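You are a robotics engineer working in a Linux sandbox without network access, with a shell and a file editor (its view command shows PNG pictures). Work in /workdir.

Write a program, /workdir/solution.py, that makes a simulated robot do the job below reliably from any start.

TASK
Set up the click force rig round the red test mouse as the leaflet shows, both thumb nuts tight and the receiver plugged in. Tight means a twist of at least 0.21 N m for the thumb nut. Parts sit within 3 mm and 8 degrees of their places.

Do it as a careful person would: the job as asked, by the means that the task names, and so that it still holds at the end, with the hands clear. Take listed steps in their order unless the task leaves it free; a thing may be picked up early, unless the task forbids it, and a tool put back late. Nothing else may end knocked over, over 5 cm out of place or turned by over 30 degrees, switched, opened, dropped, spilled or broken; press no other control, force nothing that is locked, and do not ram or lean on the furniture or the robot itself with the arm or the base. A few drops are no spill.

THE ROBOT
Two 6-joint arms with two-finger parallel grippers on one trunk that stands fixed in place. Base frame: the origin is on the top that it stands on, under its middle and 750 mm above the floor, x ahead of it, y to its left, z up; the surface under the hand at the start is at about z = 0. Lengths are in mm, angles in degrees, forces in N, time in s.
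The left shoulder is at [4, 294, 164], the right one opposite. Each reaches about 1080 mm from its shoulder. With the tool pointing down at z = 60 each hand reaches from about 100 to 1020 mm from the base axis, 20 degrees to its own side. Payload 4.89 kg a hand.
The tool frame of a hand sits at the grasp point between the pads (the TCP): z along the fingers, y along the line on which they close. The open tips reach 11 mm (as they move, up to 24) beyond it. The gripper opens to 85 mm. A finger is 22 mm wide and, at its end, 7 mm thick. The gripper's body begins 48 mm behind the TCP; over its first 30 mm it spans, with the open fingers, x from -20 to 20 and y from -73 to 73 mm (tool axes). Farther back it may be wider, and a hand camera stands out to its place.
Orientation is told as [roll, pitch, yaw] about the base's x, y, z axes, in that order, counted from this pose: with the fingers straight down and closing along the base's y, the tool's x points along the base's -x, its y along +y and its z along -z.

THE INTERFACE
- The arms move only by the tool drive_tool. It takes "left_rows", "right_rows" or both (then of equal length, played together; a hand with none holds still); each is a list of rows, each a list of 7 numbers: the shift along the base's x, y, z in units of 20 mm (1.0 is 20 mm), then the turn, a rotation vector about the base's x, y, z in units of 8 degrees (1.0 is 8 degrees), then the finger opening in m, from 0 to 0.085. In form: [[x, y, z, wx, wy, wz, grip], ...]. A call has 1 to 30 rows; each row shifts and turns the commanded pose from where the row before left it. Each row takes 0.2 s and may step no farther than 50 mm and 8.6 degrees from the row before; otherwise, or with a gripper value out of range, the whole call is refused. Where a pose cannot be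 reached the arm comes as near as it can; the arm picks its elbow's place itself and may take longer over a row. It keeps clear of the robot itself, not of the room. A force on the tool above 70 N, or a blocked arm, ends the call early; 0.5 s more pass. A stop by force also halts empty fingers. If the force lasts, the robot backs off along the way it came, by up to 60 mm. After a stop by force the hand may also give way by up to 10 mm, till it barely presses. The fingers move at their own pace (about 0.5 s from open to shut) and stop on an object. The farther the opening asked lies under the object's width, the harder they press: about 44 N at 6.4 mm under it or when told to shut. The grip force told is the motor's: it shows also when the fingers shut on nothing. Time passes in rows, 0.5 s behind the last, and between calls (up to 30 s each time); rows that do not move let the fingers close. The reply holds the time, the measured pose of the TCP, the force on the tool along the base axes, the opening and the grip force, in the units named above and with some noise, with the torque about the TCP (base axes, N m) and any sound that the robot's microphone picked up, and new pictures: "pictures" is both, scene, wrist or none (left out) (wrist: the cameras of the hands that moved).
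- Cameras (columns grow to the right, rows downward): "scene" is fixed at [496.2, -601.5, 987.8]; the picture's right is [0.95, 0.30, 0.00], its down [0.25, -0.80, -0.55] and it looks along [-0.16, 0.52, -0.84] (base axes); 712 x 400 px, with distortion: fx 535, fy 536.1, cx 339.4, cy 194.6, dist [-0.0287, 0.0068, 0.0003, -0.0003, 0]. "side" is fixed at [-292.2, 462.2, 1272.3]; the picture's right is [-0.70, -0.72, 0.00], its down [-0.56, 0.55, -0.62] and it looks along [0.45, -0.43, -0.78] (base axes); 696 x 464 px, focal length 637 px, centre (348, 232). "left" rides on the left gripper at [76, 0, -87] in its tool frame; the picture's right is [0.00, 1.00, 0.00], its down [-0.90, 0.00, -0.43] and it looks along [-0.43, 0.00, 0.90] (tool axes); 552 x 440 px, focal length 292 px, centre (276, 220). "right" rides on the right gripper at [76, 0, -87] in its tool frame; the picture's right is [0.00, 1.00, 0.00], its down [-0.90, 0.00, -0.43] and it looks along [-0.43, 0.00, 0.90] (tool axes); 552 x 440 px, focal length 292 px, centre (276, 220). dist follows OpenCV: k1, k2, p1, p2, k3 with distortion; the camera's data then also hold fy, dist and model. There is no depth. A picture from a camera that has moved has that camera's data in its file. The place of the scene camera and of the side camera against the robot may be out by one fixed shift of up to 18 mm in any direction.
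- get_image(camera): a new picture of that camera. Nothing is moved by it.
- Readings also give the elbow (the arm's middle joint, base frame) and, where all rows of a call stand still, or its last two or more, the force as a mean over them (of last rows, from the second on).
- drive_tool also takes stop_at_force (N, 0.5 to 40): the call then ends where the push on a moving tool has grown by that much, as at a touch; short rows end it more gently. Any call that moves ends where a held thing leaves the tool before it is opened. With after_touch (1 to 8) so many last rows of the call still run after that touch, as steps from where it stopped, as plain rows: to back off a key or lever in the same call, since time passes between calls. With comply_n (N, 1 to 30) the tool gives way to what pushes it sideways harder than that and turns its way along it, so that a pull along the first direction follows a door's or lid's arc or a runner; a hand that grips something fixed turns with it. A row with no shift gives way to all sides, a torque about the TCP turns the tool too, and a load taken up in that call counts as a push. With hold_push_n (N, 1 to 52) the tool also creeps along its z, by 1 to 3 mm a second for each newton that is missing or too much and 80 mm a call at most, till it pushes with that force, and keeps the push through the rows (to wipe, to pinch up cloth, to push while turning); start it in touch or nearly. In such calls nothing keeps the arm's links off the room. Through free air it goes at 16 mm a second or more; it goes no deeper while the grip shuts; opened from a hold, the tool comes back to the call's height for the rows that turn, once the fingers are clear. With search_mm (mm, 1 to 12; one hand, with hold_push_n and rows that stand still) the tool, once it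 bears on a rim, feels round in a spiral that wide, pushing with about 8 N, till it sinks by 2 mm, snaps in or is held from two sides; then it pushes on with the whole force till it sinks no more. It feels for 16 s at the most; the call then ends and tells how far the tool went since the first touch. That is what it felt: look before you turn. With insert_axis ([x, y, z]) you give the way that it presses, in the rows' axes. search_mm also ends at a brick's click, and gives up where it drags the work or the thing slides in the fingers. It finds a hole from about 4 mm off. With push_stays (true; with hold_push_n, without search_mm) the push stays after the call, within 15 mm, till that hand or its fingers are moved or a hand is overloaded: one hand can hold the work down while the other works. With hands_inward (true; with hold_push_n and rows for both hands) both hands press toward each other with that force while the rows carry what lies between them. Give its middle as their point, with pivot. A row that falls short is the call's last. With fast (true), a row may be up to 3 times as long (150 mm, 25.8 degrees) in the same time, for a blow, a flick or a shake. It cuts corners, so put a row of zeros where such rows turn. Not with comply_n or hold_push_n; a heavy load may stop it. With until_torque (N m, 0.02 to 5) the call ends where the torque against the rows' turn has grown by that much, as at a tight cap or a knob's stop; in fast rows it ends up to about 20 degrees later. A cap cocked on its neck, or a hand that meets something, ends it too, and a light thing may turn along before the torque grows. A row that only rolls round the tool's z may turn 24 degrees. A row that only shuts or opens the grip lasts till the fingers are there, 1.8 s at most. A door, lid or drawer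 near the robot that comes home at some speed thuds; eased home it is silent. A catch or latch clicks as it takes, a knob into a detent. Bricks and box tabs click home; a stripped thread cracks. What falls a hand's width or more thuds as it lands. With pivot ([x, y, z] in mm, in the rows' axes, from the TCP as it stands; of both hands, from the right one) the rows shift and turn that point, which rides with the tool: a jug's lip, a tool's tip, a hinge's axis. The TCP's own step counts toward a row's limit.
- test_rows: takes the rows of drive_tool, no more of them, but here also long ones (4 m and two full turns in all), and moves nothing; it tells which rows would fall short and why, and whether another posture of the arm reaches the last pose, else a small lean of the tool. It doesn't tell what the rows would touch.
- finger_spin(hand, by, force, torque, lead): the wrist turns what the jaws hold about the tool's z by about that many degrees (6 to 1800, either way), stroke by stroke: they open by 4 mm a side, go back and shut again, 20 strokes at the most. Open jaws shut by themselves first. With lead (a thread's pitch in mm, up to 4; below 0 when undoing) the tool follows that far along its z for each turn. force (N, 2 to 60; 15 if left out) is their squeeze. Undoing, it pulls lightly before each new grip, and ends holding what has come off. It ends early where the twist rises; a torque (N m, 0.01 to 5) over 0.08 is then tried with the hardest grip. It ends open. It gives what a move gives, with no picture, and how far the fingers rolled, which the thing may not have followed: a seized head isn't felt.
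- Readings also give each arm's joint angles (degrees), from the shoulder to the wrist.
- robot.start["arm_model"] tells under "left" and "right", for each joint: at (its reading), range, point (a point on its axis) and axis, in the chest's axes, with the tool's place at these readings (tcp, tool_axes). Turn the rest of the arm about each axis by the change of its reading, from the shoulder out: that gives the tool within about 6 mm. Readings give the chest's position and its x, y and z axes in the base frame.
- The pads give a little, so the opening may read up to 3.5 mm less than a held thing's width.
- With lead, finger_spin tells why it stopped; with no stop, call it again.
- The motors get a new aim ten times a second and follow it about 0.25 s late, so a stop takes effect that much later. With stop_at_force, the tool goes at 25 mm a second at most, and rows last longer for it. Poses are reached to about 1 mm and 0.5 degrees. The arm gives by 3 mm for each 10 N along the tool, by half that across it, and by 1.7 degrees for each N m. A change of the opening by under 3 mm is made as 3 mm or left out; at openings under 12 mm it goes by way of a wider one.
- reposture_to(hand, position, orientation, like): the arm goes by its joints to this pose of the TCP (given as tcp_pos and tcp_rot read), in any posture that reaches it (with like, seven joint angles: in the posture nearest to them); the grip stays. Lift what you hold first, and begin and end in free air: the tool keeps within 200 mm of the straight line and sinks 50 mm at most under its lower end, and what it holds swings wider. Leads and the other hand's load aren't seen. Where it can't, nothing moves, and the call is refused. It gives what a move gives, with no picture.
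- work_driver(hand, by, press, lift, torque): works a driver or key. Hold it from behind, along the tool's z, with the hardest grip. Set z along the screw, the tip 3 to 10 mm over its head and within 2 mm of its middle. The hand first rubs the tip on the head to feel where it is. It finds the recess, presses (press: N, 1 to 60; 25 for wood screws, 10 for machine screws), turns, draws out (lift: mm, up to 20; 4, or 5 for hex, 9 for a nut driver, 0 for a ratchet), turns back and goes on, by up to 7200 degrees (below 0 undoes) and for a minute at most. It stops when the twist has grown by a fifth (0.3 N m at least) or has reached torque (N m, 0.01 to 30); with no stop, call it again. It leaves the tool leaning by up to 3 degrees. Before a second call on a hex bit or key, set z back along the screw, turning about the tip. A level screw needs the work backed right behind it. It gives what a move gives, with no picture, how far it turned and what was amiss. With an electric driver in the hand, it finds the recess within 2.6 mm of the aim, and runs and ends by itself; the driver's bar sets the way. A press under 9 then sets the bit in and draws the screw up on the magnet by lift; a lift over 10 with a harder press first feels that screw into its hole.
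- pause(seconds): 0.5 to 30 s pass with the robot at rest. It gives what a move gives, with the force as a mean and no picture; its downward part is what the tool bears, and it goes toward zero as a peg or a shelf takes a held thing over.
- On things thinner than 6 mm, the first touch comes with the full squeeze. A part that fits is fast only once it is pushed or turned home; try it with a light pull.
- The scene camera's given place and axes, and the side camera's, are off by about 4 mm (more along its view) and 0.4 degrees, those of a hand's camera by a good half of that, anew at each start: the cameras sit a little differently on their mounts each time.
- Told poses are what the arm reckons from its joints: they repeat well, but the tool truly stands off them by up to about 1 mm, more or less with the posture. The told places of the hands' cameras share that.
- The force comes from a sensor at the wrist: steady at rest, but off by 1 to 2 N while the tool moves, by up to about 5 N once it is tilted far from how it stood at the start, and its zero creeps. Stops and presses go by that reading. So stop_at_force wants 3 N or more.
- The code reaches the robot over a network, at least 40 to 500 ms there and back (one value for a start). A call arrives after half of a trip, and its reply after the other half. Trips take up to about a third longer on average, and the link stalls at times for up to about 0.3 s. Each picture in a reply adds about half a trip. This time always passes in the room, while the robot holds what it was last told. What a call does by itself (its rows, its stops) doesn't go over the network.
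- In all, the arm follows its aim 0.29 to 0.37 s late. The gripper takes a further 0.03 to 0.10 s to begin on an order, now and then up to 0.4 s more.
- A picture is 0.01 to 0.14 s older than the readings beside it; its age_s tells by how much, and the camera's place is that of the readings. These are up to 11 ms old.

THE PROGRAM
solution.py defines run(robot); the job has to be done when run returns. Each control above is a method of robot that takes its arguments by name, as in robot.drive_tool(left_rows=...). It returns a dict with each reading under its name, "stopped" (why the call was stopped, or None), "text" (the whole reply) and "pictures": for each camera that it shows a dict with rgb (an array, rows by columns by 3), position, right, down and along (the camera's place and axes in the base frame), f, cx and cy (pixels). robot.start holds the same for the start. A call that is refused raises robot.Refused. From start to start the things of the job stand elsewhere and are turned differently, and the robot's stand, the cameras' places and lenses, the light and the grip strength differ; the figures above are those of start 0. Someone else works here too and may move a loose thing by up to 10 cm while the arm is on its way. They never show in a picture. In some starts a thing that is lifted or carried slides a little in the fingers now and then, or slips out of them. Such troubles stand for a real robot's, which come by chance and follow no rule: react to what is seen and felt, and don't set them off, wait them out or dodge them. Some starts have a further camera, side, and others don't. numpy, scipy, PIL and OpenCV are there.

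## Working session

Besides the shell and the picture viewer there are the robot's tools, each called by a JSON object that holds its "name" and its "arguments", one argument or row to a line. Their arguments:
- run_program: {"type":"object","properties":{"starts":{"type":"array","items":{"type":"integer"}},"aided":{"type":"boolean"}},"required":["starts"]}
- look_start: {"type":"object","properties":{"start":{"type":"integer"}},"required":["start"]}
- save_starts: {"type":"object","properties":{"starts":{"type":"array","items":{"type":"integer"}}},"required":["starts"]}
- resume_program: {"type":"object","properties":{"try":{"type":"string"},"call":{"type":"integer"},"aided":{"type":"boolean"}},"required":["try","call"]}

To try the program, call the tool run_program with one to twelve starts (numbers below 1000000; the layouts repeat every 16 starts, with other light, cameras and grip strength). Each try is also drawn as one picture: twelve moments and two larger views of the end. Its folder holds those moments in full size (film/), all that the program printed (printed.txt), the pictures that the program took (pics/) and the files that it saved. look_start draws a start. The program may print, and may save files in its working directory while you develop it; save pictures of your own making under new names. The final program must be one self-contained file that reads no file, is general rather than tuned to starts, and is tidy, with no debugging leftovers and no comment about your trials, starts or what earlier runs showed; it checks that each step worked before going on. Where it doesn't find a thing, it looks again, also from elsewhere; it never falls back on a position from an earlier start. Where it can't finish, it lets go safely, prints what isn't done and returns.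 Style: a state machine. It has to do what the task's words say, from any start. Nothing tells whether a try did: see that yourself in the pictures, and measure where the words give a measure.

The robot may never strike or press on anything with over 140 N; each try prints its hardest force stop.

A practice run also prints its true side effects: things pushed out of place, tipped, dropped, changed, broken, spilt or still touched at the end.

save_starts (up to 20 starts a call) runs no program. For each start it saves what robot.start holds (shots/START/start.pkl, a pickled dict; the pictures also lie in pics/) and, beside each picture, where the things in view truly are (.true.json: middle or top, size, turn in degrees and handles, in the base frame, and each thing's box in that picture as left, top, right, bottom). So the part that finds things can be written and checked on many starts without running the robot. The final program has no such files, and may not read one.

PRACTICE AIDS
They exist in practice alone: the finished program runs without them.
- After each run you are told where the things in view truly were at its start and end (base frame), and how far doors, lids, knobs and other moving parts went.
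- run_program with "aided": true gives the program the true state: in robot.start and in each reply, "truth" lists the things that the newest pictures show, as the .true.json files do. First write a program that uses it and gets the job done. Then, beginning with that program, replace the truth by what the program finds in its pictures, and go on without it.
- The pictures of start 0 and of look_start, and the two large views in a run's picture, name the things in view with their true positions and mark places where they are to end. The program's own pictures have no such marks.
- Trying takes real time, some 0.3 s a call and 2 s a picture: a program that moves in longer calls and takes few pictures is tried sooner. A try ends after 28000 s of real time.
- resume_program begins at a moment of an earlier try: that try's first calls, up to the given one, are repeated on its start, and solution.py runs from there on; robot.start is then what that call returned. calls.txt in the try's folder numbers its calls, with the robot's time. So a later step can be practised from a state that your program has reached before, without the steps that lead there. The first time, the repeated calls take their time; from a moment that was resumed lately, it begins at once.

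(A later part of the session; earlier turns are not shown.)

```bash
cd /workdir && cat src/47_scene.py src/50_hand.py
```

```text
class Patch:
    """A patch of one paint in a view: its outline, and its middle, length and heading on the table."""

    def __init__(self, view, contour):
        self.view, self.hull = view, cv2.convexHull(contour).astype(np.float32)
        (x, y), sides, yaw = cv2.minAreaRect(view.on_level(self.hull[:, 0], 12.0)[:, :2].astype(np.float32))
        self.spot, self.width, self.length = np.array([x, y, 12.0]), min(sides), max(sides)
        self.middle, self.yaw = view.project(self.spot), yaw + 90 * (sides[1] > sides[0])

    def likeness(self, hull):
        """How well it matches another convex outline: their common area over their joint area."""
        common = cv2.intersectConvexConvex(self.hull, hull)[0]
        return common / (cv2.contourArea(self.hull) + cv2.contourArea(hull) - common + 1e-6)

    def likeness_to(self, thing):
        return self.likeness(cv2.convexHull(self.view.project(apply(thing.pose, thing.shape.points)).astype(np.float32)))


def level_freedoms(thing):
    """The ways in which a thing at rest on a level surface can be out of place."""
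    is_round = thing.kind in PARTS and not PARTS[thing.kind].symmetry and abs(thing.pose[2, 2]) > 0.999
    return sliding(X, Y) + ([] if is_round else turning(thing, Z))


def overlap(first, second):
    """How deep two things would lie in each other."""
    if np.linalg.norm(first.centre - second.centre) > first.shape.radius + second.shape.radius:
        return 0.0
    small, large = sorted((first, second), key=lambda thing: thing.shape.radius)
    points = apply(inverse(large.pose) @ small.pose, np.vstack([small.shape.skin] + [piece.centre for piece in small.shape.pieces]))
    return max(-(points @ piece.planes[:, :3].T + piece.planes[:, 3]).max(axis=1).min() for piece in large.shape.pieces)


def holder_under(thing):
    """The holder, in a list, where the thing is the receiver standing in it."""
    stands = thing.kind == "receiver" and thing.tilt < 1 and abs(thing.pose[2, 3] - HOLDER_FLOOR) < 1
    return [Thing("holder", raised(thing.pose, -HOLDER_FLOOR))] if stands else []


class Scene:
    """Where everything is: the fittings of the workplace, the loose parts and the parts built into the rig."""
    CREDIBLE, CERTAIN = 0.4, 0.64

    def __init__(self):
        self.fittings = {"mast": Thing("mast", np.eye(4))}
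        self.loose, self.built = [], []
        self.work_radius = 540.0

    @property
    def things(self):
        return [*self.fittings.values(), *self.built, *self.loose]

    def ground(self, point):
        """The height of the level surface under the point."""
        for kind in ("plate", "rack", "holder"):
            if kind in self.fittings:
                low, high = SHAPES[kind].boxes[0]
                local = apply(inverse(self.fittings[kind].pose), point)
                if (low < local)[:2].all() and (local < high)[:2].all():
                    return float(high[2])
        return 0.0

    def is_possible(self, thing):
        """Whether a part can rest like this: not on a brink, and not inside something else."""
        if holder_under(thing):
            return True
        return (len({self.ground(spot) for spot in thing.centre + circle(4, count=4)}) == 1
                and all(overlap(thing, other) < 2 for other in [*self.fittings.values(), *self.built]))

    def guesses(self, paint, patch):
        """The parts, each in every way that it can rest, that a patch of paint might be."""
        for kind, part in PARTS.items():
            if part.paint != paint or not 0.2 < patch.length / (2 * SHAPES[kind].radius) < 1.5:
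                continue
            for tilt, level in itertools.product(part.tilts, (0.0, PLATE_TOP, RACK_TOP)):
                in_holder = kind == "receiver" and tilt == 0
                height = apply(resting_pose(kind, tilt, 0, (0, 0, level + HOLDER_FLOOR * in_holder)), SHAPES[kind].centre)[2]
                x, y, _ = patch.view.on_level(patch.middle, height)
                if level != (0.0 if in_holder else self.ground((x, y, 0))):
                    continue
                if in_holder:
                    yaws = range(-75, 90, 30)
                elif not part.symmetry and tilt % 180 == 0:
                    yaws = [0]
                else:
                    halved = part.reversible or (part.symmetry == 180 and tilt == 0)
                    turns = np.arange(0, 180 if halved else 360, 180 if SHAPES[kind].radius > 30 else 45)
                    yaws = patch.yaw + turns
                for angle in yaws:
                    yield Thing(kind, resting_pose(kind, tilt, angle, (x, y, level + HOLDER_FLOOR * in_holder)))

    def weigh(self, thing, views, reach, others):
        """The thing fitted to its best views, scored by its edges and its paint; None where they show too little."""
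        results = []
        for view in sorted(views, key=lambda view: np.linalg.norm(view.eye - thing.centre)):
            if len(results) < 3 and view.overlooks(thing.centre, thing.shape.radius):
                found = fit(thing, [view], level_freedoms(thing), reach, others + holder_under(thing))
                result = Thing(thing.kind, found.pose, found.score * min(1.0, 0.5 + found.share / 1.6),
                               found.share ** 2 * view.scale(thing.centre), thing.failures)
                if found.share > 0.4:
                    result.score *= min(1.0, view.painted_share(result) / 0.3) if thing.kind in PARTS else 1.0
                    results.append(result)
        if not results:
            return None
        best = max(results, key=lambda result: result.sharpness * result.score)
        best.score = np.average([result.score for result in results], weights=[result.sharpness for result in results])
        return best

    def patches(self, view, paint):
        """The patches of a paint in the work area that are not on the rig's or the workplace's own surfaces."""
        plate = self.fittings["plate"]
        alike = ("leaflet", "mast") if paint == "black" else ("leaflet",)
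        ignored = view.silhouette([thing for thing in self.fittings.values() if thing.kind in alike]
                                  + [thing for thing in self.built if PARTS[thing.kind].paint == paint], margin=2)
        if paint == "white":
            bright = [piece.points for piece in plate.shape.pieces[2:]] + LETTERING
            ignored |= view.cover([apply(plate.pose, points) for points in bright], margin=2)
        patches = []
        for strength in range(1, int(view.paints[paint].max()) + 1):
            mask = ((view.paints[paint] >= strength) & ~ignored).astype(np.uint8)
            mask = cv2.morphologyEx(mask, cv2.MORPH_CLOSE, np.ones((3, 3), np.uint8))
            for contour in cv2.findContours(mask, cv2.RETR_EXTERNAL, cv2.CHAIN_APPROX_SIMPLE)[0]:
                if cv2.contourArea(contour) > 10:
                    patch = Patch(view, contour)
                    if (view.overlooks(patch.spot) and np.linalg.norm(patch.spot - plate.centre) < self.work_radius
                            and patch.width > 3 and all(patch.likeness(other.hull) < 0.7 for other in patches)):
                        patches.append(patch)
        return patches

    def discover(self, views, known):
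        """Parts that account for the patches of paint that nothing known accounts for."""
        found, standing = [], [*self.fittings.values(), *self.built]
        for paint, view in itertools.product(dict.fromkeys(part.paint for part in PARTS.values()), views):
            for patch in self.patches(view, paint):
                sure = [thing for thing in known + found if thing.score > self.CERTAIN
                        and (PARTS[thing.kind].paint == paint or paint in ("white", "black"))]
                if view.covers(sure, patch.middle):
                    continue
                guesses = {guess: patch.likeness_to(guess) + 0.1 * (guess.tilt % 180 < 1)
                           for guess in self.guesses(paint, patch)}
                options = []
                for guess in sorted(guesses, key=guesses.get, reverse=True)[:14]:
                    if guesses[guess] < 0.33 or (options and options[-1].score > 0.85):
                        break
                    option = self.weigh(guess, [view], np.clip(guess.shape.radius / 5, 4, 12), standing)
                    if option and option.score > self.CREDIBLE:
                        options.append(option)
                for option in sorted(options, key=lambda thing: -thing.score)[:3]:
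                    option = self.weigh(option, views, 3, standing + [thing for thing in sure if overlap(thing, option) < 2])
                    if option and self.is_possible(option):
                        found.append(option)
        return found

    def update(self, views):
        """Brings the loose things up to date with what the views show."""
        rack = self.fittings.get("rack")
        again = rack and self.weigh(rack, views, 4, self.things)
        if rack is None or (again and again.score < 0.3):
            rack = find_by_holes("rack", RACK_HOLES, RACK_TOP, views) or rack
        if rack:
            self.fittings["rack"] = rack

        unseen, seen = [], []
        for thing in self.loose:
            again = self.weigh(thing, views, 4, self.things)
            if again is None or (again.sharpness < 0.55 and again.score < thing.score):
                unseen.append(thing)
            else:
                seen.append(again)
        ranked = sorted(seen + unseen + self.discover(views, seen), key=lambda thing: -thing.score)
        self.loose = []
        for thing in ranked:
            surplus = sum(other.kind == thing.kind for other in self.loose + self.built) >= PARTS[thing.kind].count
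            if thing.score > (self.CERTAIN if surplus else self.CREDIBLE) \
                    and all(overlap(thing, other) < 2 for other in self.loose):
                self.loose.append(thing)
        for thing in reversed(self.loose):
            for holder in holder_under(thing):
                self.fittings["holder"] = self.weigh(holder, views, 6, [thing]) or holder

    def nearest(self, thing, within):
        """The loose part of the same kind that is now about where the thing was, or None."""
        apart = {other: np.linalg.norm(other.centre - thing.centre) for other in self.loose if other.kind == thing.kind}
        return min((other for other in apart if apart[other] < within), key=apart.get, default=None)


# ---------------------------------------------------------------------------- one hand

class Hand:
    """Drives one arm, and keeps its commanded pose (aim), its latest readings and what it holds (load, grip)."""
    PARKS = ((50, 350, 340), (25, 420, 400), (0, 460, 420), (75, 350, 340), (-20, 460, 420))  # swing, reach, height

    def __init__(self, robot, side):
        self.robot, self.side, self.other = robot, side, None
        self.linkage = Linkage(robot.start["arm_model"][side], robot.start["chest position"])
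        self.outward, self.camera = -self.linkage.sense, Camera()
        self.load, self.grip = None, None
        self.read(robot.start)
        self.aim, self.opening = self.pose, WIDE_OPEN
        self.parks = [shift(self.linkage.foot * (1, 1, 0)) @ turn(Z, self.outward * swing)
                      @ tool_pose((out, -self.outward * Linkage.SIDESTEP, height)) for swing, out, height in self.PARKS]
        self.parked_balls = [self.balls(park) for park in self.parks]
        self.unreachable = []

    def read(self, reply):
        self.reply = reply
        self.pose = shift(reply[self.side + "_tcp_pos"])
        told = Rotation.from_euler("xyz", reply[self.side + "_tcp_rot"], degrees=True)
        self.pose[:3, :3] = told.as_matrix() @ np.diag([-1.0, 1.0, -1.0])
        self.gap = float(np.clip(reply[self.side + "_finger_gap"], 0, WIDE_OPEN))
        self.force = np.array(reply.get(self.side + "_mean force", reply[self.side + "_force"]), float)
        self.torque = np.array(reply[self.side + "_torque"], float)
        if self.load:
            self.load.pose = self.pose @ self.grip

    def balls(self, pose=None, limbs=("shoulder", "upper", "fore", "wrist", "hand")):
        solved = self.linkage.solve((self.pose if pose is None else pose)[None], self.gap)[1]
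        return np.vstack([solved[limb][0] for limb in limbs])

    def line(self, start, end, step=30.0):
        """Poses one row apart, rolling the way round that the last joint allows."""
        tilt = np.cross(start[:3, 2], end[:3, 2])
        tilt = unit(tilt) * np.degrees(np.arctan2(np.linalg.norm(tilt), start[:3, 2] @ end[:3, 2]))
        roll = rotation_between(turn(tilt) @ start, end) @ end[:3, 2]

        def spaced(roll):
            count = int(np.ceil(max(distance(start, end) / step, np.hypot(np.linalg.norm(tilt), roll) / 8.3, 1)))
            poses = np.array([turn(tilt, k / count) @ start @ turn(Z, roll * k / count) for k in range(count + 1)])
            poses[:, :3, 3] = np.linspace(start[:3, 3], end[:3, 3], count + 1)
            return poses

        poses = spaced(roll)
        last_joint = np.unwrap(self.linkage.solve(poses, 0)[0][:, 5], period=360)
        surplus = 360 * np.round(last_joint[-1] / 360)
        return list((spaced(roll - self.linkage.sense * surplus) if surplus else poses)[1:])

    def rows(self, poses):
        return {self.side + "_rows": [[*((end[:3, 3] - start[:3, 3]) / 20).tolist(),
                                       *(rotation_between(start, end) / 8).tolist(), self.opening / 1000]
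                                      for start, end in zip([self.aim, *poses], poses)]}

    def drive(self, poses, look=False, **options):
        """Plays the poses as rows; returns False where the arm ended before the last."""
        for first in range(0, len(poses), 30):
            batch = poses[first:first + 30]
            if look and first + 30 >= len(poses):
                options["pictures"] = "wrist"
            self.read(self.robot.drive_tool(**self.rows(batch), **options))
            if self.reply["stopped"] or "out of reach" in self.reply["text"]:
                self.aim = self.pose
                return False
            self.aim = batch[-1]
        return True

    def follow(self, poses):
        if not self.drive(poses):
            raise Trouble(f"the {self.side} arm stopped on its way: {self.reply['stopped'] or 'out of reach'}")

    def move(self, pose, step=30.0):
        self.follow(self.line(self.aim, pose, step))

    def feel(self, pose, force, step=1.5):
        """Creeps toward the pose; returns whether something stopped the hand."""
        return not self.drive(self.line(self.aim, pose, step), stop_at_force=force)

    def set_fingers(self, opening):
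        self.opening = float(np.clip(opening, 0, WIDE_OPEN))
        self.drive([self.aim] * 2)

    def look(self):
        picture = self.robot.get_image(camera=self.side)["pictures"][self.side]
        balls = np.vstack([self.balls(limbs=("shoulder", "upper", "fore")), self.other.balls(), MAST_POLE])
        view = View(picture, self.camera, self.pose[:3, 3], self.gap, balls)
        if self.load:
            self.load.pose = view.tool @ self.grip
        return view


# ---------------------------------------------------------------------------- keeping clear

def extents(poses, boxes):
    """Lowest and highest corners, poses by boxes, of the upright boxes round the boxes that each pose carries."""
    middles = np.einsum("nij,bj->nbi", poses[:, :3, :3], boxes.mean(axis=1)) + poses[:, None, :3, 3]
    halves = np.einsum("nij,bj->nbi", np.abs(poses[:, :3, :3]), (boxes[:, 1] - boxes[:, 0]) / 2)
    return middles - halves, middles + halves


def lowest(poses, boxes):
    return extents(poses, boxes)[0][..., 2].min(axis=1)


def least_distance(points, poses, boxes, limit):
    """For each pose, how near the points come to the boxes that it carries, up to the limit."""
    def between(points, lows, highs):
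        low, high = lows.reshape(-1, 3).min(axis=0) - limit, highs.reshape(-1, 3).max(axis=0) + limit
        for axis in (2, 1, 0):
            points = points[(points[:, axis] > low[axis]) & (points[:, axis] < high[axis])]
        return points

    least = np.full(len(poses), float(limit))
    for first in range(0, len(poses), 6):
        batch = slice(first, first + 6)
        lows, highs = extents(poses[batch], boxes)
        around = between(points, lows, highs)
        for index, (low, high) in enumerate(boxes if len(around) else ()):
            near = between(around, lows[:, index], highs[:, index])
            if len(near):
                local = (near - poses[batch, None, :3, 3]) @ poses[batch, :3, :3]
                over = np.maximum(np.abs(local - (low + high) / 2) - (high - low) / 2, 0)
                least[batch] = np.minimum(least[batch], np.sqrt(np.einsum("npi,npi->np", over, over).min(axis=1)))
    return least


class Space:
    """Tells how much room an arm has among the things as they are now, and finds ways through them."""
    BERTH, CRUISE = 14.0, 52.0

    def __init__(self, scene, leave_out=None):
        self.leaflet = scene.fittings.get("leaflet")
        self.skin = np.vstack([apply(thing.pose, thing.shape.skin) for thing in scene.things if thing is not leave_out])
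        self.tall = cKDTree(self.skin[self.skin[:, 2] > 45][::5])

    def arm_room(self, hand, poses, gap, others):
        """For each pose, the room to spare: to the arm's limits, itself and tall things, then to each other arm pose."""
        joints, limbs = hand.linkage.solve(poses, gap)
        low, high = hand.linkage.limits.T
        body, arm, tip, whole = (np.concatenate([limbs[name] for name in names], axis=1) for names in (
            ("shoulder", "upper"), ("fore", "wrist"), ("wrist", "hand"), ("upper", "fore", "wrist", "hand")))
        room = [4 * np.minimum(joints - low - 6, high - joints - 6).min(axis=1), 4 * (joints[:, 2] - 22),
                4 * (68 - np.abs(joints[:, 4] - 90)), ball_gap(tip, body) - 43, ball_gap(limbs["hand"], limbs["fore"]) - 10,
                ball_gap(whole, MAST_POLE) - 22, (arm[..., 2] - arm[..., 3]).min(axis=1) - 60,
                (self.tall.query(arm[..., :3], distance_upper_bound=90)[0] - arm[..., 3]).min(axis=1) - 12]
        if self.leaflet:
            room.append(BENCH_DEPTH - (apply(inverse(self.leaflet.pose), tip[..., :3])[..., 0] + tip[..., 3]).max(axis=1))
        return np.array([np.min(room, axis=0)] + [ball_gap(whole, balls) - 40 for balls in others])

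    def finger_room(self, poses, width, opening):
        """For each pose, how near the hand comes to other things while it comes down and shuts."""
        boxes = hand_boxes(opening)
        skin = self.skin[self.skin[:, 2] > lowest(poses, hand_boxes(width)).min() - 1.2]
        room = [least_distance(skin, poses, hand_boxes(width)[:4], 10.0), lowest(poses, boxes[4:]) - 4,
                least_distance(self.skin, poses, boxes[-4:], 14.0) - 4]
        return np.min(room + [least_distance(skin, raised(poses, lift), boxes, 10.0) for lift in (0, 28, 56)], axis=0)

    def travel_room(self, hand, poses):
        """The room to spare for moving at speed: well off all things, and higher than any loose part stands."""
        poses = np.array(poses)
        room = list(self.arm_room(hand, poses, hand.gap, [hand.other.balls()]))
        moving = [(poses, hand_boxes(hand.gap))] + ([(poses @ hand.grip, hand.load.shape.boxes)] if hand.load else [])
        for carriers, boxes in moving:
            room += [least_distance(self.skin, carriers, boxes, self.BERTH) - self.BERTH, lowest(carriers, boxes) - self.CRUISE]
        return np.array(room)

    def waypoints(self, hand, start, goal):
        """Poses that a way might lead through: over its ends, and scattered between them."""
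        random, floor = np.random.default_rng(0), max(start[2, 3], goal[2, 3])
        poses = [raised(pose, floor + lift - pose[2, 3]) for pose in (start, goal) for lift in (1, 25, 50, 85, 130, 200)]
        for spread in np.geomspace(25, 200, 70):
            share = random.choice([0, 1, random.random()])
            point = start[:3, 3] * (1 - share) + goal[:3, 3] * share + random.normal(0, spread, 3)
            point = np.clip(point, (120, -620, min(start[2, 3], goal[2, 3])), (620, 620, 420))
            like = start if random.random() > share else goal
            poses.append(shift(point - like[:3, 3]) @ like if random.random() < 0.7
                         else tool_pose(point, hand.linkage.easy_yaw(point) + random.uniform(-120, 120)))
        return np.array(poses)

    def route(self, hand, goal):
        """The rows of a low and short way to the goal that nowhere has less room than its ends, or None."""
        ends = self.travel_room(hand, [hand.aim, goal])
        if ends[:2, 1].min() < -6 or ends[2, 1] < 0.5 - self.BERTH:
            return None
        needed = np.minimum(ends.min(axis=1, keepdims=True), 0) - 0.4
        direct = hand.line(hand.aim, goal)
        if (self.travel_room(hand, direct) >= needed).all():
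            return direct
        nodes = self.waypoints(hand, hand.aim, goal)
        nodes = np.array([hand.aim, goal, *nodes[(self.travel_room(hand, nodes) >= needed).all(axis=0)]])
        points, rolls = nodes[:, :3, 3], hand.linkage.solve(nodes, hand.gap)[0][:, 5]
        costs = np.linalg.norm((points[:, None] - points) * (1, 1, 2), axis=2) + 0.5 * np.abs(rolls[:, None] - rolls) + 15
        legs = {}
        while len(legs) < 250:
            before, way = dijkstra(costs, indices=0, return_predecessors=True)[1], [1]
            while way[0] > 0:
                way.insert(0, before[way[0]])
            if way[0] < 0:
                break
            for leg in zip(way, way[1:]):
                if leg not in legs:
                    legs[leg] = hand.line(*nodes[list(leg)])
                    blocked = (self.travel_room(hand, legs[leg]) < needed).any(axis=0)
                    if blocked.any():
                        costs += 40 * (costs > 0) * passes_near(points, legs[leg][blocked.argmax()][:3, 3], 25)
                        costs[leg] = 0
                        break
            else:
                return [pose for leg in zip(way, way[1:]) for pose in legs[leg]]
        return None


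def passes_near(points, spot, radius):
    """For each pair of points, whether the line between them passes within the radius of the spot."""
    lines, offsets = points - points[:, None], (spot - points)[:, None]
    share = np.clip((lines * offsets).sum(axis=2) / ((lines ** 2).sum(axis=2) + 1e-9), 0, 1)
    return np.linalg.norm(offsets - share[..., None] * lines, axis=2) < radius
```

```bash
cd /workdir && cat src/60_planning.py src/70_job.py xrec.py x2.py m3.py
```

```text
# ---------------------------------------------------------------------------- planning

def lookouts(hand):
    """Poses from which the hand's camera overlooks its half of the bench."""
    side = hand.outward
    return [tool_pose((x, side * y, 260), side * yaw, 10)
            for x, y, yaw in ((330, 470, 90), (330, 260, 90), (150, 110, 0), (340, 40, 0))]


@dataclass(eq=False)
class Step:
    """One part's place in the rig's frame, how far it slides down to get there, and the step whose part guides it."""
    name: str
    kind: str
    seat: np.ndarray
    depth: float
    guide: "Step" = None
    part: Thing = None
    failures: int = 0


def leaflet_steps():
    steps = [Step(f"locating pin {n}", "pin", shift(*at, PLATE_TOP - 9), 9) for n, at in enumerate(PIN_HOLES, 1)]
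    steps += [Step("receiver", "receiver", shift(*SOCKET, SOCKET_TOP - 11), 11),
              Step("mouse", "mouse", shift(-3, 0, PLATE_TOP), 19)]
    steps += [Step(f"spacer {n}", "spacer", shift(*at, PLATE_TOP), POST_TOP - PLATE_TOP) for n, at in enumerate(POSTS, 1)]
    bridge = Step("bridge", "bridge", upright((25, 0, 54), 90), POST_TOP - 54)
    steps += [bridge] + [Step(f"thumb nut {n}", "nut", shift(*at, 66), POST_TOP - 66) for n, at in enumerate(POSTS, 1)]
    guides = [bridge, bridge]
    for name, kind, z, depth in (("guide bush", "bush", 56, 10), ("plunger", "plunger", 40, 36), ("weight", "weight", 84.3, 24.7)):
        guides = [Step(f"{name} {n + 1}", kind, shift(*GUIDES[n], z), depth, guides[n]) for n in range(2)]
        steps += guides
    return steps


def same_poses(kind, pose):
    """The poses that a part in this pose cannot be told from, as far as they have its y axis about level."""
    part, middle = PARTS[kind], shift(SHAPES[kind].centre)
    poses = [pose]
    if part.reversible:
        poses = [option for option in (pose, pose @ middle @ turn(Y, 180) @ inverse(middle)) if option[2, 2] > -0.3]
    if part.symmetry or abs(pose[2, 2]) > 0.999:
        return [option @ turn(Z, spin) for option in poses for spin in np.arange(0, 360, part.symmetry or 15)]
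    return [option @ turn(Z, heading(option[2]) + spin) for option in poses for spin in (0, 180)]


def by_attitude(kind, poses, costs):
    """The poses and all that look the same, with their costs, in groups that have the same side of the part up."""
    groups = {}
    for pose, cost in zip(poses, costs):
        for option in same_poses(kind, pose):
            groups.setdefault(tuple(option[2, :3].round(2)), []).append((option, cost))
    return [tuple(np.array(column) for column in zip(*group)) for group in groups.values()]


def attitude_in_hand(hold, up, lean):
    """How a part is turned in the tool frame if it is taken with this lean while this side of it is up."""
    across = unit(np.cross(up, hold.closing))
    attitude = np.eye(4)
    attitude[:3, :3] = across, hold.closing, np.cross(across, hold.closing)
    return turn(Y, -lean) @ attitude


def grip_for(kind, hold, attitude, floors):
    """The part's pose in the tool frame that keeps the pads above the floors, and how much of the hold they then cover."""
    tip, face = tip_reach(hold.width), apply(attitude, hold.face)
    corners = rectangle(11, hold.width / 2 + 7, tip)
    offsets = np.mgrid[-16:16.1:0.5, 0:1, 5:35:0.5].reshape(3, -1).T - face.mean(axis=0)
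    for up, height in floors + hold.floors:
        in_hand = apply(attitude, up)
        offsets = offsets[(corners @ in_hand).min() - offsets @ in_hand - (SHAPES[kind].points @ up).min() >= height]
    if not len(offsets):
        return None, 0.0
    x, _, z = np.moveaxis(face + offsets[:, None], -1, 0)
    held = np.clip(np.minimum(11 - np.abs(x), tip - z), 0, 1).mean(axis=1)
    best = (held - 0.002 * np.abs(x.mean(axis=1)) + 0.001 * z.mean(axis=1)).argmax()
    return shift(offsets[best]) @ attitude, held[best]


@dataclass
class Stance:
    """A pose of the tool at a part, the opening of its fingers there, and how awkward that is."""
    pose: np.ndarray
    opening: float
    cost: float


@dataclass
class Plan:
    """How to take a part and where to put it: on its seat, or on the bench to be taken anew."""
    hand: Hand
    thing: Thing
    hold: Hold
    grip: np.ndarray
    pick: Stance
    put: Stance
    seats: bool
    cost: float


class Planner:
    """Chooses the hand, the grip and the tool's poses for one loose part."""
    LEANS = (0, 15, -15, 30, -30, 36, -35, 41, -40, 45, 50)
    HOVER, CLEARANCE = 58.0, 1.6

    def __init__(self, scene, hands, thing):
        self.scene, self.hands, self.thing = scene, hands, thing
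        self.part, self.space = PARTS[thing.kind], Space(scene, leave_out=thing)

    def arm_costs(self, hand, poses, width):
        room = np.minimum(*(self.space.arm_room(hand, raised(poses, lift), width, hand.other.parked_balls)
                            for lift in (0, self.HOVER)))
        room = np.minimum(room[0], room[1:].max(axis=0))
        for pose in hand.unreachable:
            room[np.abs((poses - pose) / (0.3, 0.3, 0.3, 25)).max(axis=(1, 2)) < 1] = -1
        roll = hand.linkage.solve(poses, width)[0][:, 5]
        return np.where(room > 0, 2 * np.exp(-np.abs(room) / 12), np.inf) + (roll / 200) ** 2

    def stances(self, poses, width, margins, hands, extra=0.0):
        """For each hand, a stance for each of these poses; the fingers open by the first margin that has room."""
        arm_costs = {hand: self.arm_costs(hand, poses, width) + extra for hand in hands}
        costs, openings = np.full(len(poses), np.inf), np.zeros(len(poses))
        for margin in margins:
            tight, opening = 0.5 * (margins[0] - margin), min(width + 2 * margin, WIDE_OPEN)
            open_to_question = np.isfinite(np.min(list(arm_costs.values()), axis=0)) & (costs > tight + 0.5)
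            if open_to_question.any():
                room = self.space.finger_room(poses[open_to_question], width, opening)
                trial = np.full(len(poses), np.inf)
                trial[open_to_question] = np.where(room > 0.7, 12 / (1 + np.abs(room)) - 12 / 11, np.inf) + tight
                openings[trial < costs], costs = opening, np.minimum(costs, trial)
        return {hand: [Stance(*values) for values in zip(poses, openings, costs + arm_costs[hand])] for hand in hands}

    def best_stances(self, *arguments):
        best = {hand: min(stances, key=lambda stance: stance.cost) for hand, stances in self.stances(*arguments).items()}
        return {hand: stance for hand, stance in best.items() if np.isfinite(stance.cost)}

    def plan_for(self, goals, costs, clearance, seats):
        """The best way to bring the part into one of the goal poses with one grip, or None."""
        kind, options, best = self.thing.kind, [], None
        for hold, (starts, _), ends, lean in itertools.product(
                self.part.holds[:1] if seats else self.part.holds, by_attitude(kind, [self.thing.pose], [0.0]),
                by_attitude(kind, goals, costs), self.LEANS):
            if max(abs(poses[0, 2, :3] @ hold.closing) for poses in (starts, ends[0])) < 0.4:
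                attitude = attitude_in_hand(hold, starts[0, 2, :3], lean)
                put_lean = heading(apply(attitude, ends[0][0, 2, :3])[::-2] * (-1, 1))
                if abs(put_lean) < 1 if seats and kind in ("nut", "receiver") else -46 < put_lean < 56:
                    cost = 0.07 * max(abs(lean), abs(put_lean)) + 0.03 * max(-lean, 0) + hold.penalty
                    options.append((cost, hold, attitude, starts, ends))
        for cost, hold, attitude, starts, (ends, end_costs) in sorted(options, key=lambda option: option[0]):
            lower = None
            for height in (self.CLEARANCE, 8, PLATE_TOP + 2, RACK_TOP + 2):
                grip, held = grip_for(kind, hold, attitude, ((starts[0, 2, :3], height), (ends[0, 2, :3], clearance)))
                if held < 0.22 or (best and best.cost < cost + 5 * (1 - held) + 1):
                    break
                if np.array_equal(grip, lower):
                    continue
                lower = grip
                picks = self.best_stances(starts @ inverse(grip), hold.width, (7, 4.5, 2.5), self.hands)
                puts = picks and self.best_stances(raised(ends @ inverse(grip), max(1 - clearance, 0)), hold.width,
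                                                   (5, 3.5), list(picks), end_costs)
                for hand, put in puts.items():
                    total = cost + 5 * (1 - held) + picks[hand].cost + put.cost + distance(hand.aim, put.pose) / 1500
                    if best is None or total < best.cost:
                        best = Plan(hand, self.thing, hold, grip, picks[hand], put, seats, total)
        return best

    def free_spots(self):
        """A few places on the bench, far from all things and from each other, with a cost for each."""
        plate, feet = self.scene.fittings["plate"], [hand.linkage.foot + circle(150) for hand in self.hands]
        spots = apply(plate.pose, np.mgrid[-220:180:20, -380:400:20, 0:1].reshape(3, -1).T)
        spots = spots[spots[:, 0] > 110]
        room = cKDTree(np.vstack([self.space.skin, *feet])[:, :2]).query(spots[:, :2])[0] - self.thing.shape.radius
        merit = np.minimum(room, 70) - 0.08 * np.linalg.norm(spots - plate.centre, axis=1)
        chosen = []
        for index in np.argsort(-merit):
            if room[index] > 12 and len(chosen) < 8 and all(np.linalg.norm(spots[index] - spot) > 70 for spot, _ in chosen):
                chosen.append((spots[index], (merit.max() - merit[index]) / 25))
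        return chosen

    def set_down_plan(self, tilt):
        """The best way to set the part down at this tilt where it is easy to take again, if lying from its top end."""
        places = list(itertools.product(self.free_spots(), range(0, 360, 30) if tilt or self.part.symmetry else [0]))
        again = np.array([upright(spot, yaw) @ (tool_pose((25, 0, 28), 0, 45) if tilt else tool_pose((0, 0, 28)))
                          for (spot, _), yaw in places])
        costs = np.min([[stance.cost for stance in stances]
                        for stances in self.stances(again, 20.0, (7,), self.hands).values()], axis=0)
        costs += [cost for (_, cost), _ in places]
        goals = np.array([resting_pose(self.thing.kind, tilt, yaw, spot) for (spot, _), yaw in places])
        clearance = -3.0 if self.thing.tilt > 135 > tilt else self.CLEARANCE
        return self.plan_for(goals[np.isfinite(costs)], costs[np.isfinite(costs)] - costs.min(), clearance, False)

    def plan(self, seat):
        """Straight to the seat if that can be done, else to the bench: nearer to upright, or just to a freer place."""
        plan = self.plan_for([seat], [0.0], self.part.sunk + self.CLEARANCE, True)
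        resting = min(self.part.tilts, key=lambda tilt: abs(tilt - self.thing.tilt))
        for tilt in dict.fromkeys([90 if resting == 180 else self.part.tilts[0], resting]):
            plan = plan or self.set_down_plan(tilt)
        return plan


# ---------------------------------------------------------------------------- the job

class Job:
    """A state machine: each state is a method that returns the next state."""

    def __init__(self, robot):
        self.robot, self.scene = robot, Scene()
        self.hands = [Hand(robot, side) for side in ("left", "right")]
        self.hands[0].other, self.hands[1].other = self.hands[::-1]

    def go(self, hand, goal):
        """Moves the hand along a clear way; returns False where there is none."""
        poses = Space(self.scene).route(hand, goal)
        if poses:
            hand.follow(poses)
        return bool(poses)

    def look_from(self, hand, poses):
        return [hand.look() for pose in poses if self.go(hand, pose)]

    def rest(self, hand):
        return self.go(hand, hand.parks[0])

    def calibrate(self, hand):
        plate = self.scene.fittings["plate"]
        yaws = hand.linkage.easy_yaw(plate.centre) + np.array([-135, -45, 45, 135])
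        views = self.look_from(hand, [upright(plate.pose[:3, 3], yaw) @ tool_pose((40, 0, height))
                                      for yaw, height in zip(yaws, (150, 120, 150, 120))])
        for _ in range(2):
            hand.camera.mount_error, pose, misfit = calibrated_mount(plate, views, [])
            plate.pose = upright(pose[:3, 3], heading(pose[:3, 0]))
            for view in views:
                view.mask_robot()
            print(hand.side, len(views), hand.camera.mount_error, pose[:3, 3], round(misfit,2))
        return views

    def survey(self):
        for hand in self.hands:
            hand.move(raised(hand.aim, max(340 - hand.aim[2, 3], 0)))
        for hand in self.hands * 2:
            self.rest(hand)
        views = {}
        for hand in self.hands:
            self.rest(hand.other)
            views[hand] = self.look_from(hand, lookouts(hand))
        fittings, both = self.scene.fittings, sum(views.values(), [])
        fittings["plate"] = find_by_holes("plate", PIN_HOLES, PLATE_TOP, both)
        fittings["leaflet"] = find_leaflet(both)
        for hand in self.hands[::-1]:
            self.rest(hand.other)
            views[hand] += self.calibrate(hand)
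            corner = apply(fittings["leaflet"].pose, (50, -280 * hand.linkage.sense, 240))
            views[hand] += self.look_from(hand, [tool_pose(corner, 0, 10)])
            for view in views[hand]:
                view.place(hand.camera.mount_error)
                view.mask_robot()
        both = sum(views.values(), [])
        fittings["leaflet"] = find_leaflet(both)
        fittings["rack"] = find_by_holes("rack", RACK_HOLES, RACK_TOP, both)
        self.scene.update(both)



import pickle,time,traceback
np.set_printoptions(suppress=True,linewidth=200,precision=2)
LOG=[]
class Rec:
    def __init__(s,r):
        s.r=r;s.start=r.start;s.Refused=r.Refused;s.n=0;s.pics=0;s.keep('start',{},r.start)
    def keep(s,name,kw,d):
        e=dict(d);e['pictures']={c:{k:v for k,v in p.items() if k!='rgb'} for c,p in d.get('pictures',{}).items()};LOG.append((name,kw,e))
    def __getattr__(s,name):
        def call(**kw):
            d=getattr(s.r,name)(**kw);s.n+=1;s.keep(name,kw,d);return d
        return call
def dump(job):
    return dict(fittings=[(t.kind,t.pose.copy(),t.score) for t in job.scene.fittings.values() if t],loose=[(t.kind,t.pose.copy(),t.score) for t in job.scene.loose],built=[(t.kind,t.pose.copy(),t.score) for t in job.scene.built],
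                cams={h.side:(h.camera.mount_error,list(h.camera.offsets[:12]),list(h.camera.tints)) for h in job.hands},hands={h.side:(h.aim,h.pose,h.gap,h.load and h.load.kind,h.grip) for h in job.hands})
def run(robot):
    job=Job(Rec(robot))
    try:
        t=time.time();job.survey();print(time.time()-t,time.process_time())
        print(' '.join(f'{t.kind[:4]}{t.score:.2f}' for t in sorted(job.scene.things,key=lambda t:t.kind)))
    except Exception:traceback.print_exc()
    pickle.dump(dump(job),open('scene.pkl','wb'));pickle.dump(LOG,open('log.pkl','wb'))
exec(open('dev.py').read())
for d in sys.argv[1:]:
    job=job_of(d);sc=job.scene;sc.loose=[t for t in sc.loose if t.score>.55 or t.tilt<1];t0=time.time();out=[]
    def go(h,T):
        r=Space(sc).route(h,T)
        if r:h.aim=h.pose=T
        return bool(r)
    def reach(h,T,low):
        room=Space(sc).arm_room(h,np.array([T,low]),h.gap,h.other.parked_balls)[1:].min(1)
        for i in np.argsort(-np.minimum(room,30),kind='stable'):
            if room[i]<0:break
            if (go(h.other,h.other.parks[i]) or go(h,h.parks[0]) and go(h.other,h.other.parks[i])) and go(h,T):
                if i:out.append(f'p{i}')
                return
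        out.append(f'NOROUTE({h.side} {h.aim[:3,3].round()}->{T[:3,3].round()} {Space(sc).travel_room(h,[T]).ravel().round()} {room})');h.aim=h.pose=T
    for st in leaflet_steps():
        seat=sc.fittings['plate'].pose@st.seat
        for k in range(4):
            c=sorted([t for t in sc.loose if t.kind==st.kind],key=lambda t:-t.score)
            if not c:out.append('MISSING '+st.kind);break
            p=Planner(sc,job.hands,c[0]).plan(seat)
            if not p:out.append(f'NOPLAN {st.kind} {c[0].centre}');sc.loose.remove(c[0]);break
            h=p.hand;out.append(f"{st.kind[:3]}{'' if p.seats else '~%d'%PARTS[st.kind].holds.index(p.hold)}:{h.side[0]}{lean_of(p.pick.pose)}/{p.cost:.0f}")
            hp,hq=raised(p.pick.pose,58),raised(p.put.pose,max(st.depth+18,56-st.seat[2,3]) if p.seats else 58)
            h.gap=h.opening=p.pick.opening;reach(h,hp,p.pick.pose);sc.loose.remove(p.thing);h.load,h.grip,h.gap=p.thing,p.grip,p.hold.width
            reach(h,hq,p.put.pose);h.load=None;p.thing.pose=p.put.pose@p.grip
            if p.seats:sc.built.append(p.thing);break
            sc.loose.append(p.thing)
    print(d,round(time.time()-t0),' '.join(out))
```

```bash
cd /workdir && cat dev.py mont.py; ls runs; ls runs/008_start0; cat runs/008_start0/calls.txt | head -50; ls shots 2>/dev/null
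```

```text
import pickle,re,glob,collections,time,sys,json
for _f in sorted(glob.glob('/workdir/src/*.py')):exec(compile(open(_f).read(),_f,'exec'))
from mont import mont
np.set_printoptions(suppress=True,linewidth=200,precision=2)
_S0=pickle.load(open('/workdir/shots/0/start.pkl','rb'))
LK={s:Linkage(_S0['arm_model'][s],_S0['chest position']) for s in ('left','right')}
def pose_of(d,side):
    P=shift(d[side+'_tcp_pos']);P[:3,:3]=Rotation.from_euler('xyz',d[side+'_tcp_rot'],degrees=True).as_matrix()@np.diag([-1.,1,-1]);return P
FH=Camera
def views_of(path,H=None):
    H=H or {'left':Camera(),'right':Camera()};out=[]
    for d in pickle.load(open(path,'rb')):
        for c,p in d['pictures'].items():
            balls=[b[0] for s in LK for n,b in LK[s].solve(pose_of(d,s)[None],d[s+'_finger_gap'])[1].items() if s!=c or n not in('hand','wrist')]
            v=View(p,H[c],d[c+'_tcp_pos'],d[c+'_finger_gap'],np.vstack(balls));v.side=c;v.d=d;out.append(v)
    return out
def bgr(v):
    im=v.image-6;return np.ascontiguousarray(np.clip(im*120/np.median(im[:250]),0,255).astype(np.uint8)[:,:,::-1])
def overlay(v,things,others=(),crop=None,s=4,size=None):
    im=bgr(v);im[v.clear==0]=im[v.clear==0]*np.array([1,1,.8])+np.array([0,0,40])
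    if crop is None:x0,y0,w,h=0,0,552,440
    else:
        c=v.project(crop[0]);r=int(crop[1]*v.scale(crop[0]));x0,y0,w,h=int(c[0])-r,int(c[1])-r,2*r,2*r
        if size:s=size/w
    M=np.array([[s,0,(-x0+.5)*s-.5],[0,s,(-y0+.5)*s-.5]],float);im=cv2.warpAffine(im,M,(int(round(w*s)),int(round(h*s))),flags=cv2.INTER_CUBIC)
    for t in things:
        if t.kind=='mast':continue
        o=Outline(t,v,[x for x in others if x is not t])
        for p in o.pixels@M[:,:2].T+M[:,2]:cv2.circle(im,(int(p[0]*16),int(p[1]*16)),12,(0,255,0),-1,cv2.LINE_AA,4)
    im=np.ascontiguousarray(im[::-1,::-1])
    if crop is None:
        for t in things:
            p=v.project(t.centre)@M[:,:2].T+M[:,2]
            if np.abs(p).max()<3000:cv2.putText(im,'%s %.2f'%(t.kind[:4],t.score),(int(im.shape[1]-p[0])+8,int(im.shape[0]-p[1])-8),0,.4,(0,255,255))
    return im
def fitdims(kind,build,p0,items,free,iters=(4,3,2,1.5,1,1),prior=0.3):
    """items: list of (Thing,[views],others)"""
    p=np.array(p0,float);sk=Piece.skin;Piece.skin=lambda s:s.points
    for tol in iters:
        SHAPES[kind]=build(p);data=[];sc=[]
        for th,vs,oth in items:
            f=fit(th,vs,free(th),tol if tol>1 else 0,oth);th.pose=f.pose;sc.append(f.score);D=[]
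            for v in vs:
                o=Outline(th,v,oth)
                if len(o.points)<8:continue
                off,st=o.scan(3*tol);pull=st*np.exp(-.5*(off/tol)**2);e=o.pixels+o.normals*off[np.arange(len(pull)),pull.argmax(1),None]
                D.append((v,o,e,pull.max(1)))
            data.append(D)
        def res(q):
            SHAPES[kind]=build(q);R=[]
            for (th,vs,oth),D in zip(items,data):
                r=[];J=[]
                for v,o,e,w in D:
                    n=Outline(th,v,oth);d,j=cKDTree(np.c_[n.pixels,n.normals*3]).query(np.c_[o.pixels,o.normals*3])
                    r.append(((e-n.pixels[j])*n.normals[j]).sum(1)*w);J.append(o.slopes(np.array(free(th)),th.centre)*w[:,None])
                if not r:continue
                r=np.concatenate(r);J=np.vstack(J);R.append(r-J@np.linalg.lstsq(J,r,rcond=1e-3)[0])
            return np.concatenate(R)
        r0=res(p);Jm=np.array([np.clip((res(p+.1*e)-res(p-.1*e))/.2,-6,6) for e in np.eye(len(p))]).T
        p=p-np.linalg.solve(Jm.T@Jm+prior*10*np.eye(len(p)),Jm.T@r0)
    SHAPES[kind]=build(p);Piece.skin=sk;print(kind,p.round(2).tolist(),'score',np.mean(sc).round(2),'rms',r0.std().round(3));return p
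KIND={'locating pin':'pin','red test mouse':'mouse','guide bridge':'bridge','spacer':'spacer','guide bush':'bush','plunger':'plunger','ring weight':'weight','thumb nut':'nut','red receiver':'receiver'}
def truths(views):
    out=[]
    for v in views:
        for t in v.d.get('truth',[]):
            if not any(o['name']==t['name'] and np.linalg.norm(np.subtract(o['centre'],t['centre']))<4 for o in out):out.append(t)
    return out
def load_log(d):
    L=pickle.load(open(d+'/log.pkl','rb'));fs=collections.defaultdict(list)
    for f in sorted(glob.glob(d+'/pics/*.png'),key=lambda f:int(f.split('/')[-1].split('_')[0])):fs[f.split('_')[-1][:-4]].append(f)
    for n,kw,e in L:
        for c,p in e['pictures'].items():p['file']=fs[c].pop(0)
    return L
def with_rgb(e):
    e=dict(e);e['pictures']={c:dict(p,rgb=cv2.imread(p['file'])[:,:,::-1].copy()) for c,p in e['pictures'].items()};return e
class End(BaseException):pass
class Replay:
    class Refused(Exception):pass
    def __init__(s,d,stop=None):s.L=load_log(d);s.start=with_rgb(s.L[0][2]);s.n=0;s.stop=stop
    def __getattr__(s,name):
        def call(**kw):
            s.n+=1
            if s.n>=len(s.L) or s.L[s.n][0]!=name or s.n==s.stop:raise End(s.n)
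            return with_rgb(s.L[s.n][2])
        return call
def tail(e):return e['text'].split('chest axes')[-1].split('\n',1)[-1] if '\n' in e['text'].split('chest axes')[-1] else ''
def show_log(L,a=0,b=None):
    for i,(n,kw,e) in list(enumerate(L))[a:b]:
        side=kw.get('hand') or kw.get('camera') or ('left' if 'left_rows' in kw else 'right');r=kw.get(side+'_rows')
        print(i,n[:6],side[0],'' if r is None else (len(r),(np.sum(r,0)[:3]*20).round(1).tolist(),round(r[-1][6]*1000,1)),{k:v for k,v in kw.items() if 'rows' not in k and k not in('hand','camera')} or '',*[e.get(side+k,'') for k in ('_tcp_pos','_tcp_rot','_force','_finger_gap','_finger_force')],e.get('stopped') or '',tail(e)[:400])
class Fake:
    start=_S0
def job_of(d):
    D=pickle.load(open(d+'/scene.pkl','rb'));job=Job(Fake())
    job.scene.fittings={k:Thing(k,p,s) for k,p,s in D['fittings']};job.scene.loose=[Thing(*t) for t in D['loose']];job.scene.built=[Thing(*t) for t in D['built']]
    for h in job.hands:h.aim,h.pose,h.gap=D['hands'][h.side][:3];h.camera=Camera(*D['cams'][h.side])
    return job
def lean_of(T):return round(np.degrees(np.arctan2(T[2,0],-T[2,2])))
def yaw_of(T):return round(heading(T[:3,1])-90)
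def topview(job,c,r=130,size=400,tools=()):
    im=np.full((size,size,3),200,np.uint8);k=size/2/r
    def px(P):return np.c_[size/2-(P[:,1]-c[1])*k,size/2-(P[:,0]-c[0])*k].astype(np.int32)
    for t in job.scene.things:
        for p in t.shape.pieces:cv2.polylines(im,[cv2.convexHull(px(apply(t.pose,p.points)))],True,(0,0,0))
        cv2.putText(im,t.kind[:3],tuple(px(t.centre[None])[0].tolist()),0,.4,(200,0,0))
    for T,g in tools:
        for b in hand_boxes(g):cv2.polylines(im,[cv2.convexHull(px(apply(T,box_corners(*b))))],True,(0,0,255))
    return im
import sys,cv2,numpy as np
def mont(files,out,cols=2,scale=1):
    ims=[cv2.imread(f) if isinstance(f,str) else f for f in files]
    ims=[cv2.resize(i,None,fx=scale,fy=scale,interpolation=cv2.INTER_CUBIC) if scale!=1 else i for i in ims]
    h=max(i.shape[0] for i in ims);w=max(i.shape[1] for i in ims)
    rows=(len(ims)+cols-1)//cols
    M=np.zeros((rows*h,cols*w,3),np.uint8)
    for k,i in enumerate(ims):
        M[k//cols*h:k//cols*h+i.shape[0],k%cols*w:k%cols*w+i.shape[1]]=i
    cv2.imwrite(out,M)
if __name__=='__main__':
    mont(sys.argv[4:],sys.argv[1],int(sys.argv[2]),float(sys.argv[3]))
002_start2
003_start2
004_start2
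005_start2
006_start16
006_start19
006_start22
006_start26
006_start27
006_start28
007_start0
007_start1
008_start0
008_start2
008_start3
008_start4
008_start5
008_start6
008_start7
008_start8
calls.txt
film
film.png
log.pkl
pics
printed.txt
scene.pkl
solution.py
1 1.1 s drive_tool
2 2.5 s drive_tool
3 7.7 s drive_tool
4 10.7 s drive_tool
5 11.9 s drive_tool
6 13.2 s drive_tool
7 14.4 s drive_tool
8 16.7 s drive_tool
9 17.1 s get_image
10 19.7 s drive_tool
11 20.0 s get_image
12 23.6 s drive_tool
13 23.9 s get_image
14 26.5 s drive_tool
15 26.9 s get_image
16 31.9 s drive_tool
17 34.2 s drive_tool
18 34.5 s get_image
19 37.2 s drive_tool
20 37.5 s get_image
21 41.0 s drive_tool
22 41.3 s get_image
23 44.0 s drive_tool
24 44.5 s get_image
25 47.3 s drive_tool
26 51.2 s drive_tool
27 51.5 s get_image
28 55.0 s drive_tool
29 55.5 s get_image
30 58.9 s drive_tool
31 59.2 s get_image
32 62.7 s drive_tool
33 63.0 s get_image
34 69.3 s drive_tool
35 69.7 s get_image
36 72.7 s drive_tool
37 79.6 s drive_tool
38 80.0 s get_image
39 83.4 s drive_tool
40 83.7 s get_image
41 87.2 s drive_tool
42 87.6 s get_image
43 91.0 s drive_tool
44 91.4 s get_image
45 96.0 s drive_tool
46 96.3 s get_image
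0
1
10
11
12
13
14
15
2
3
4
5
6
7
8
9
```

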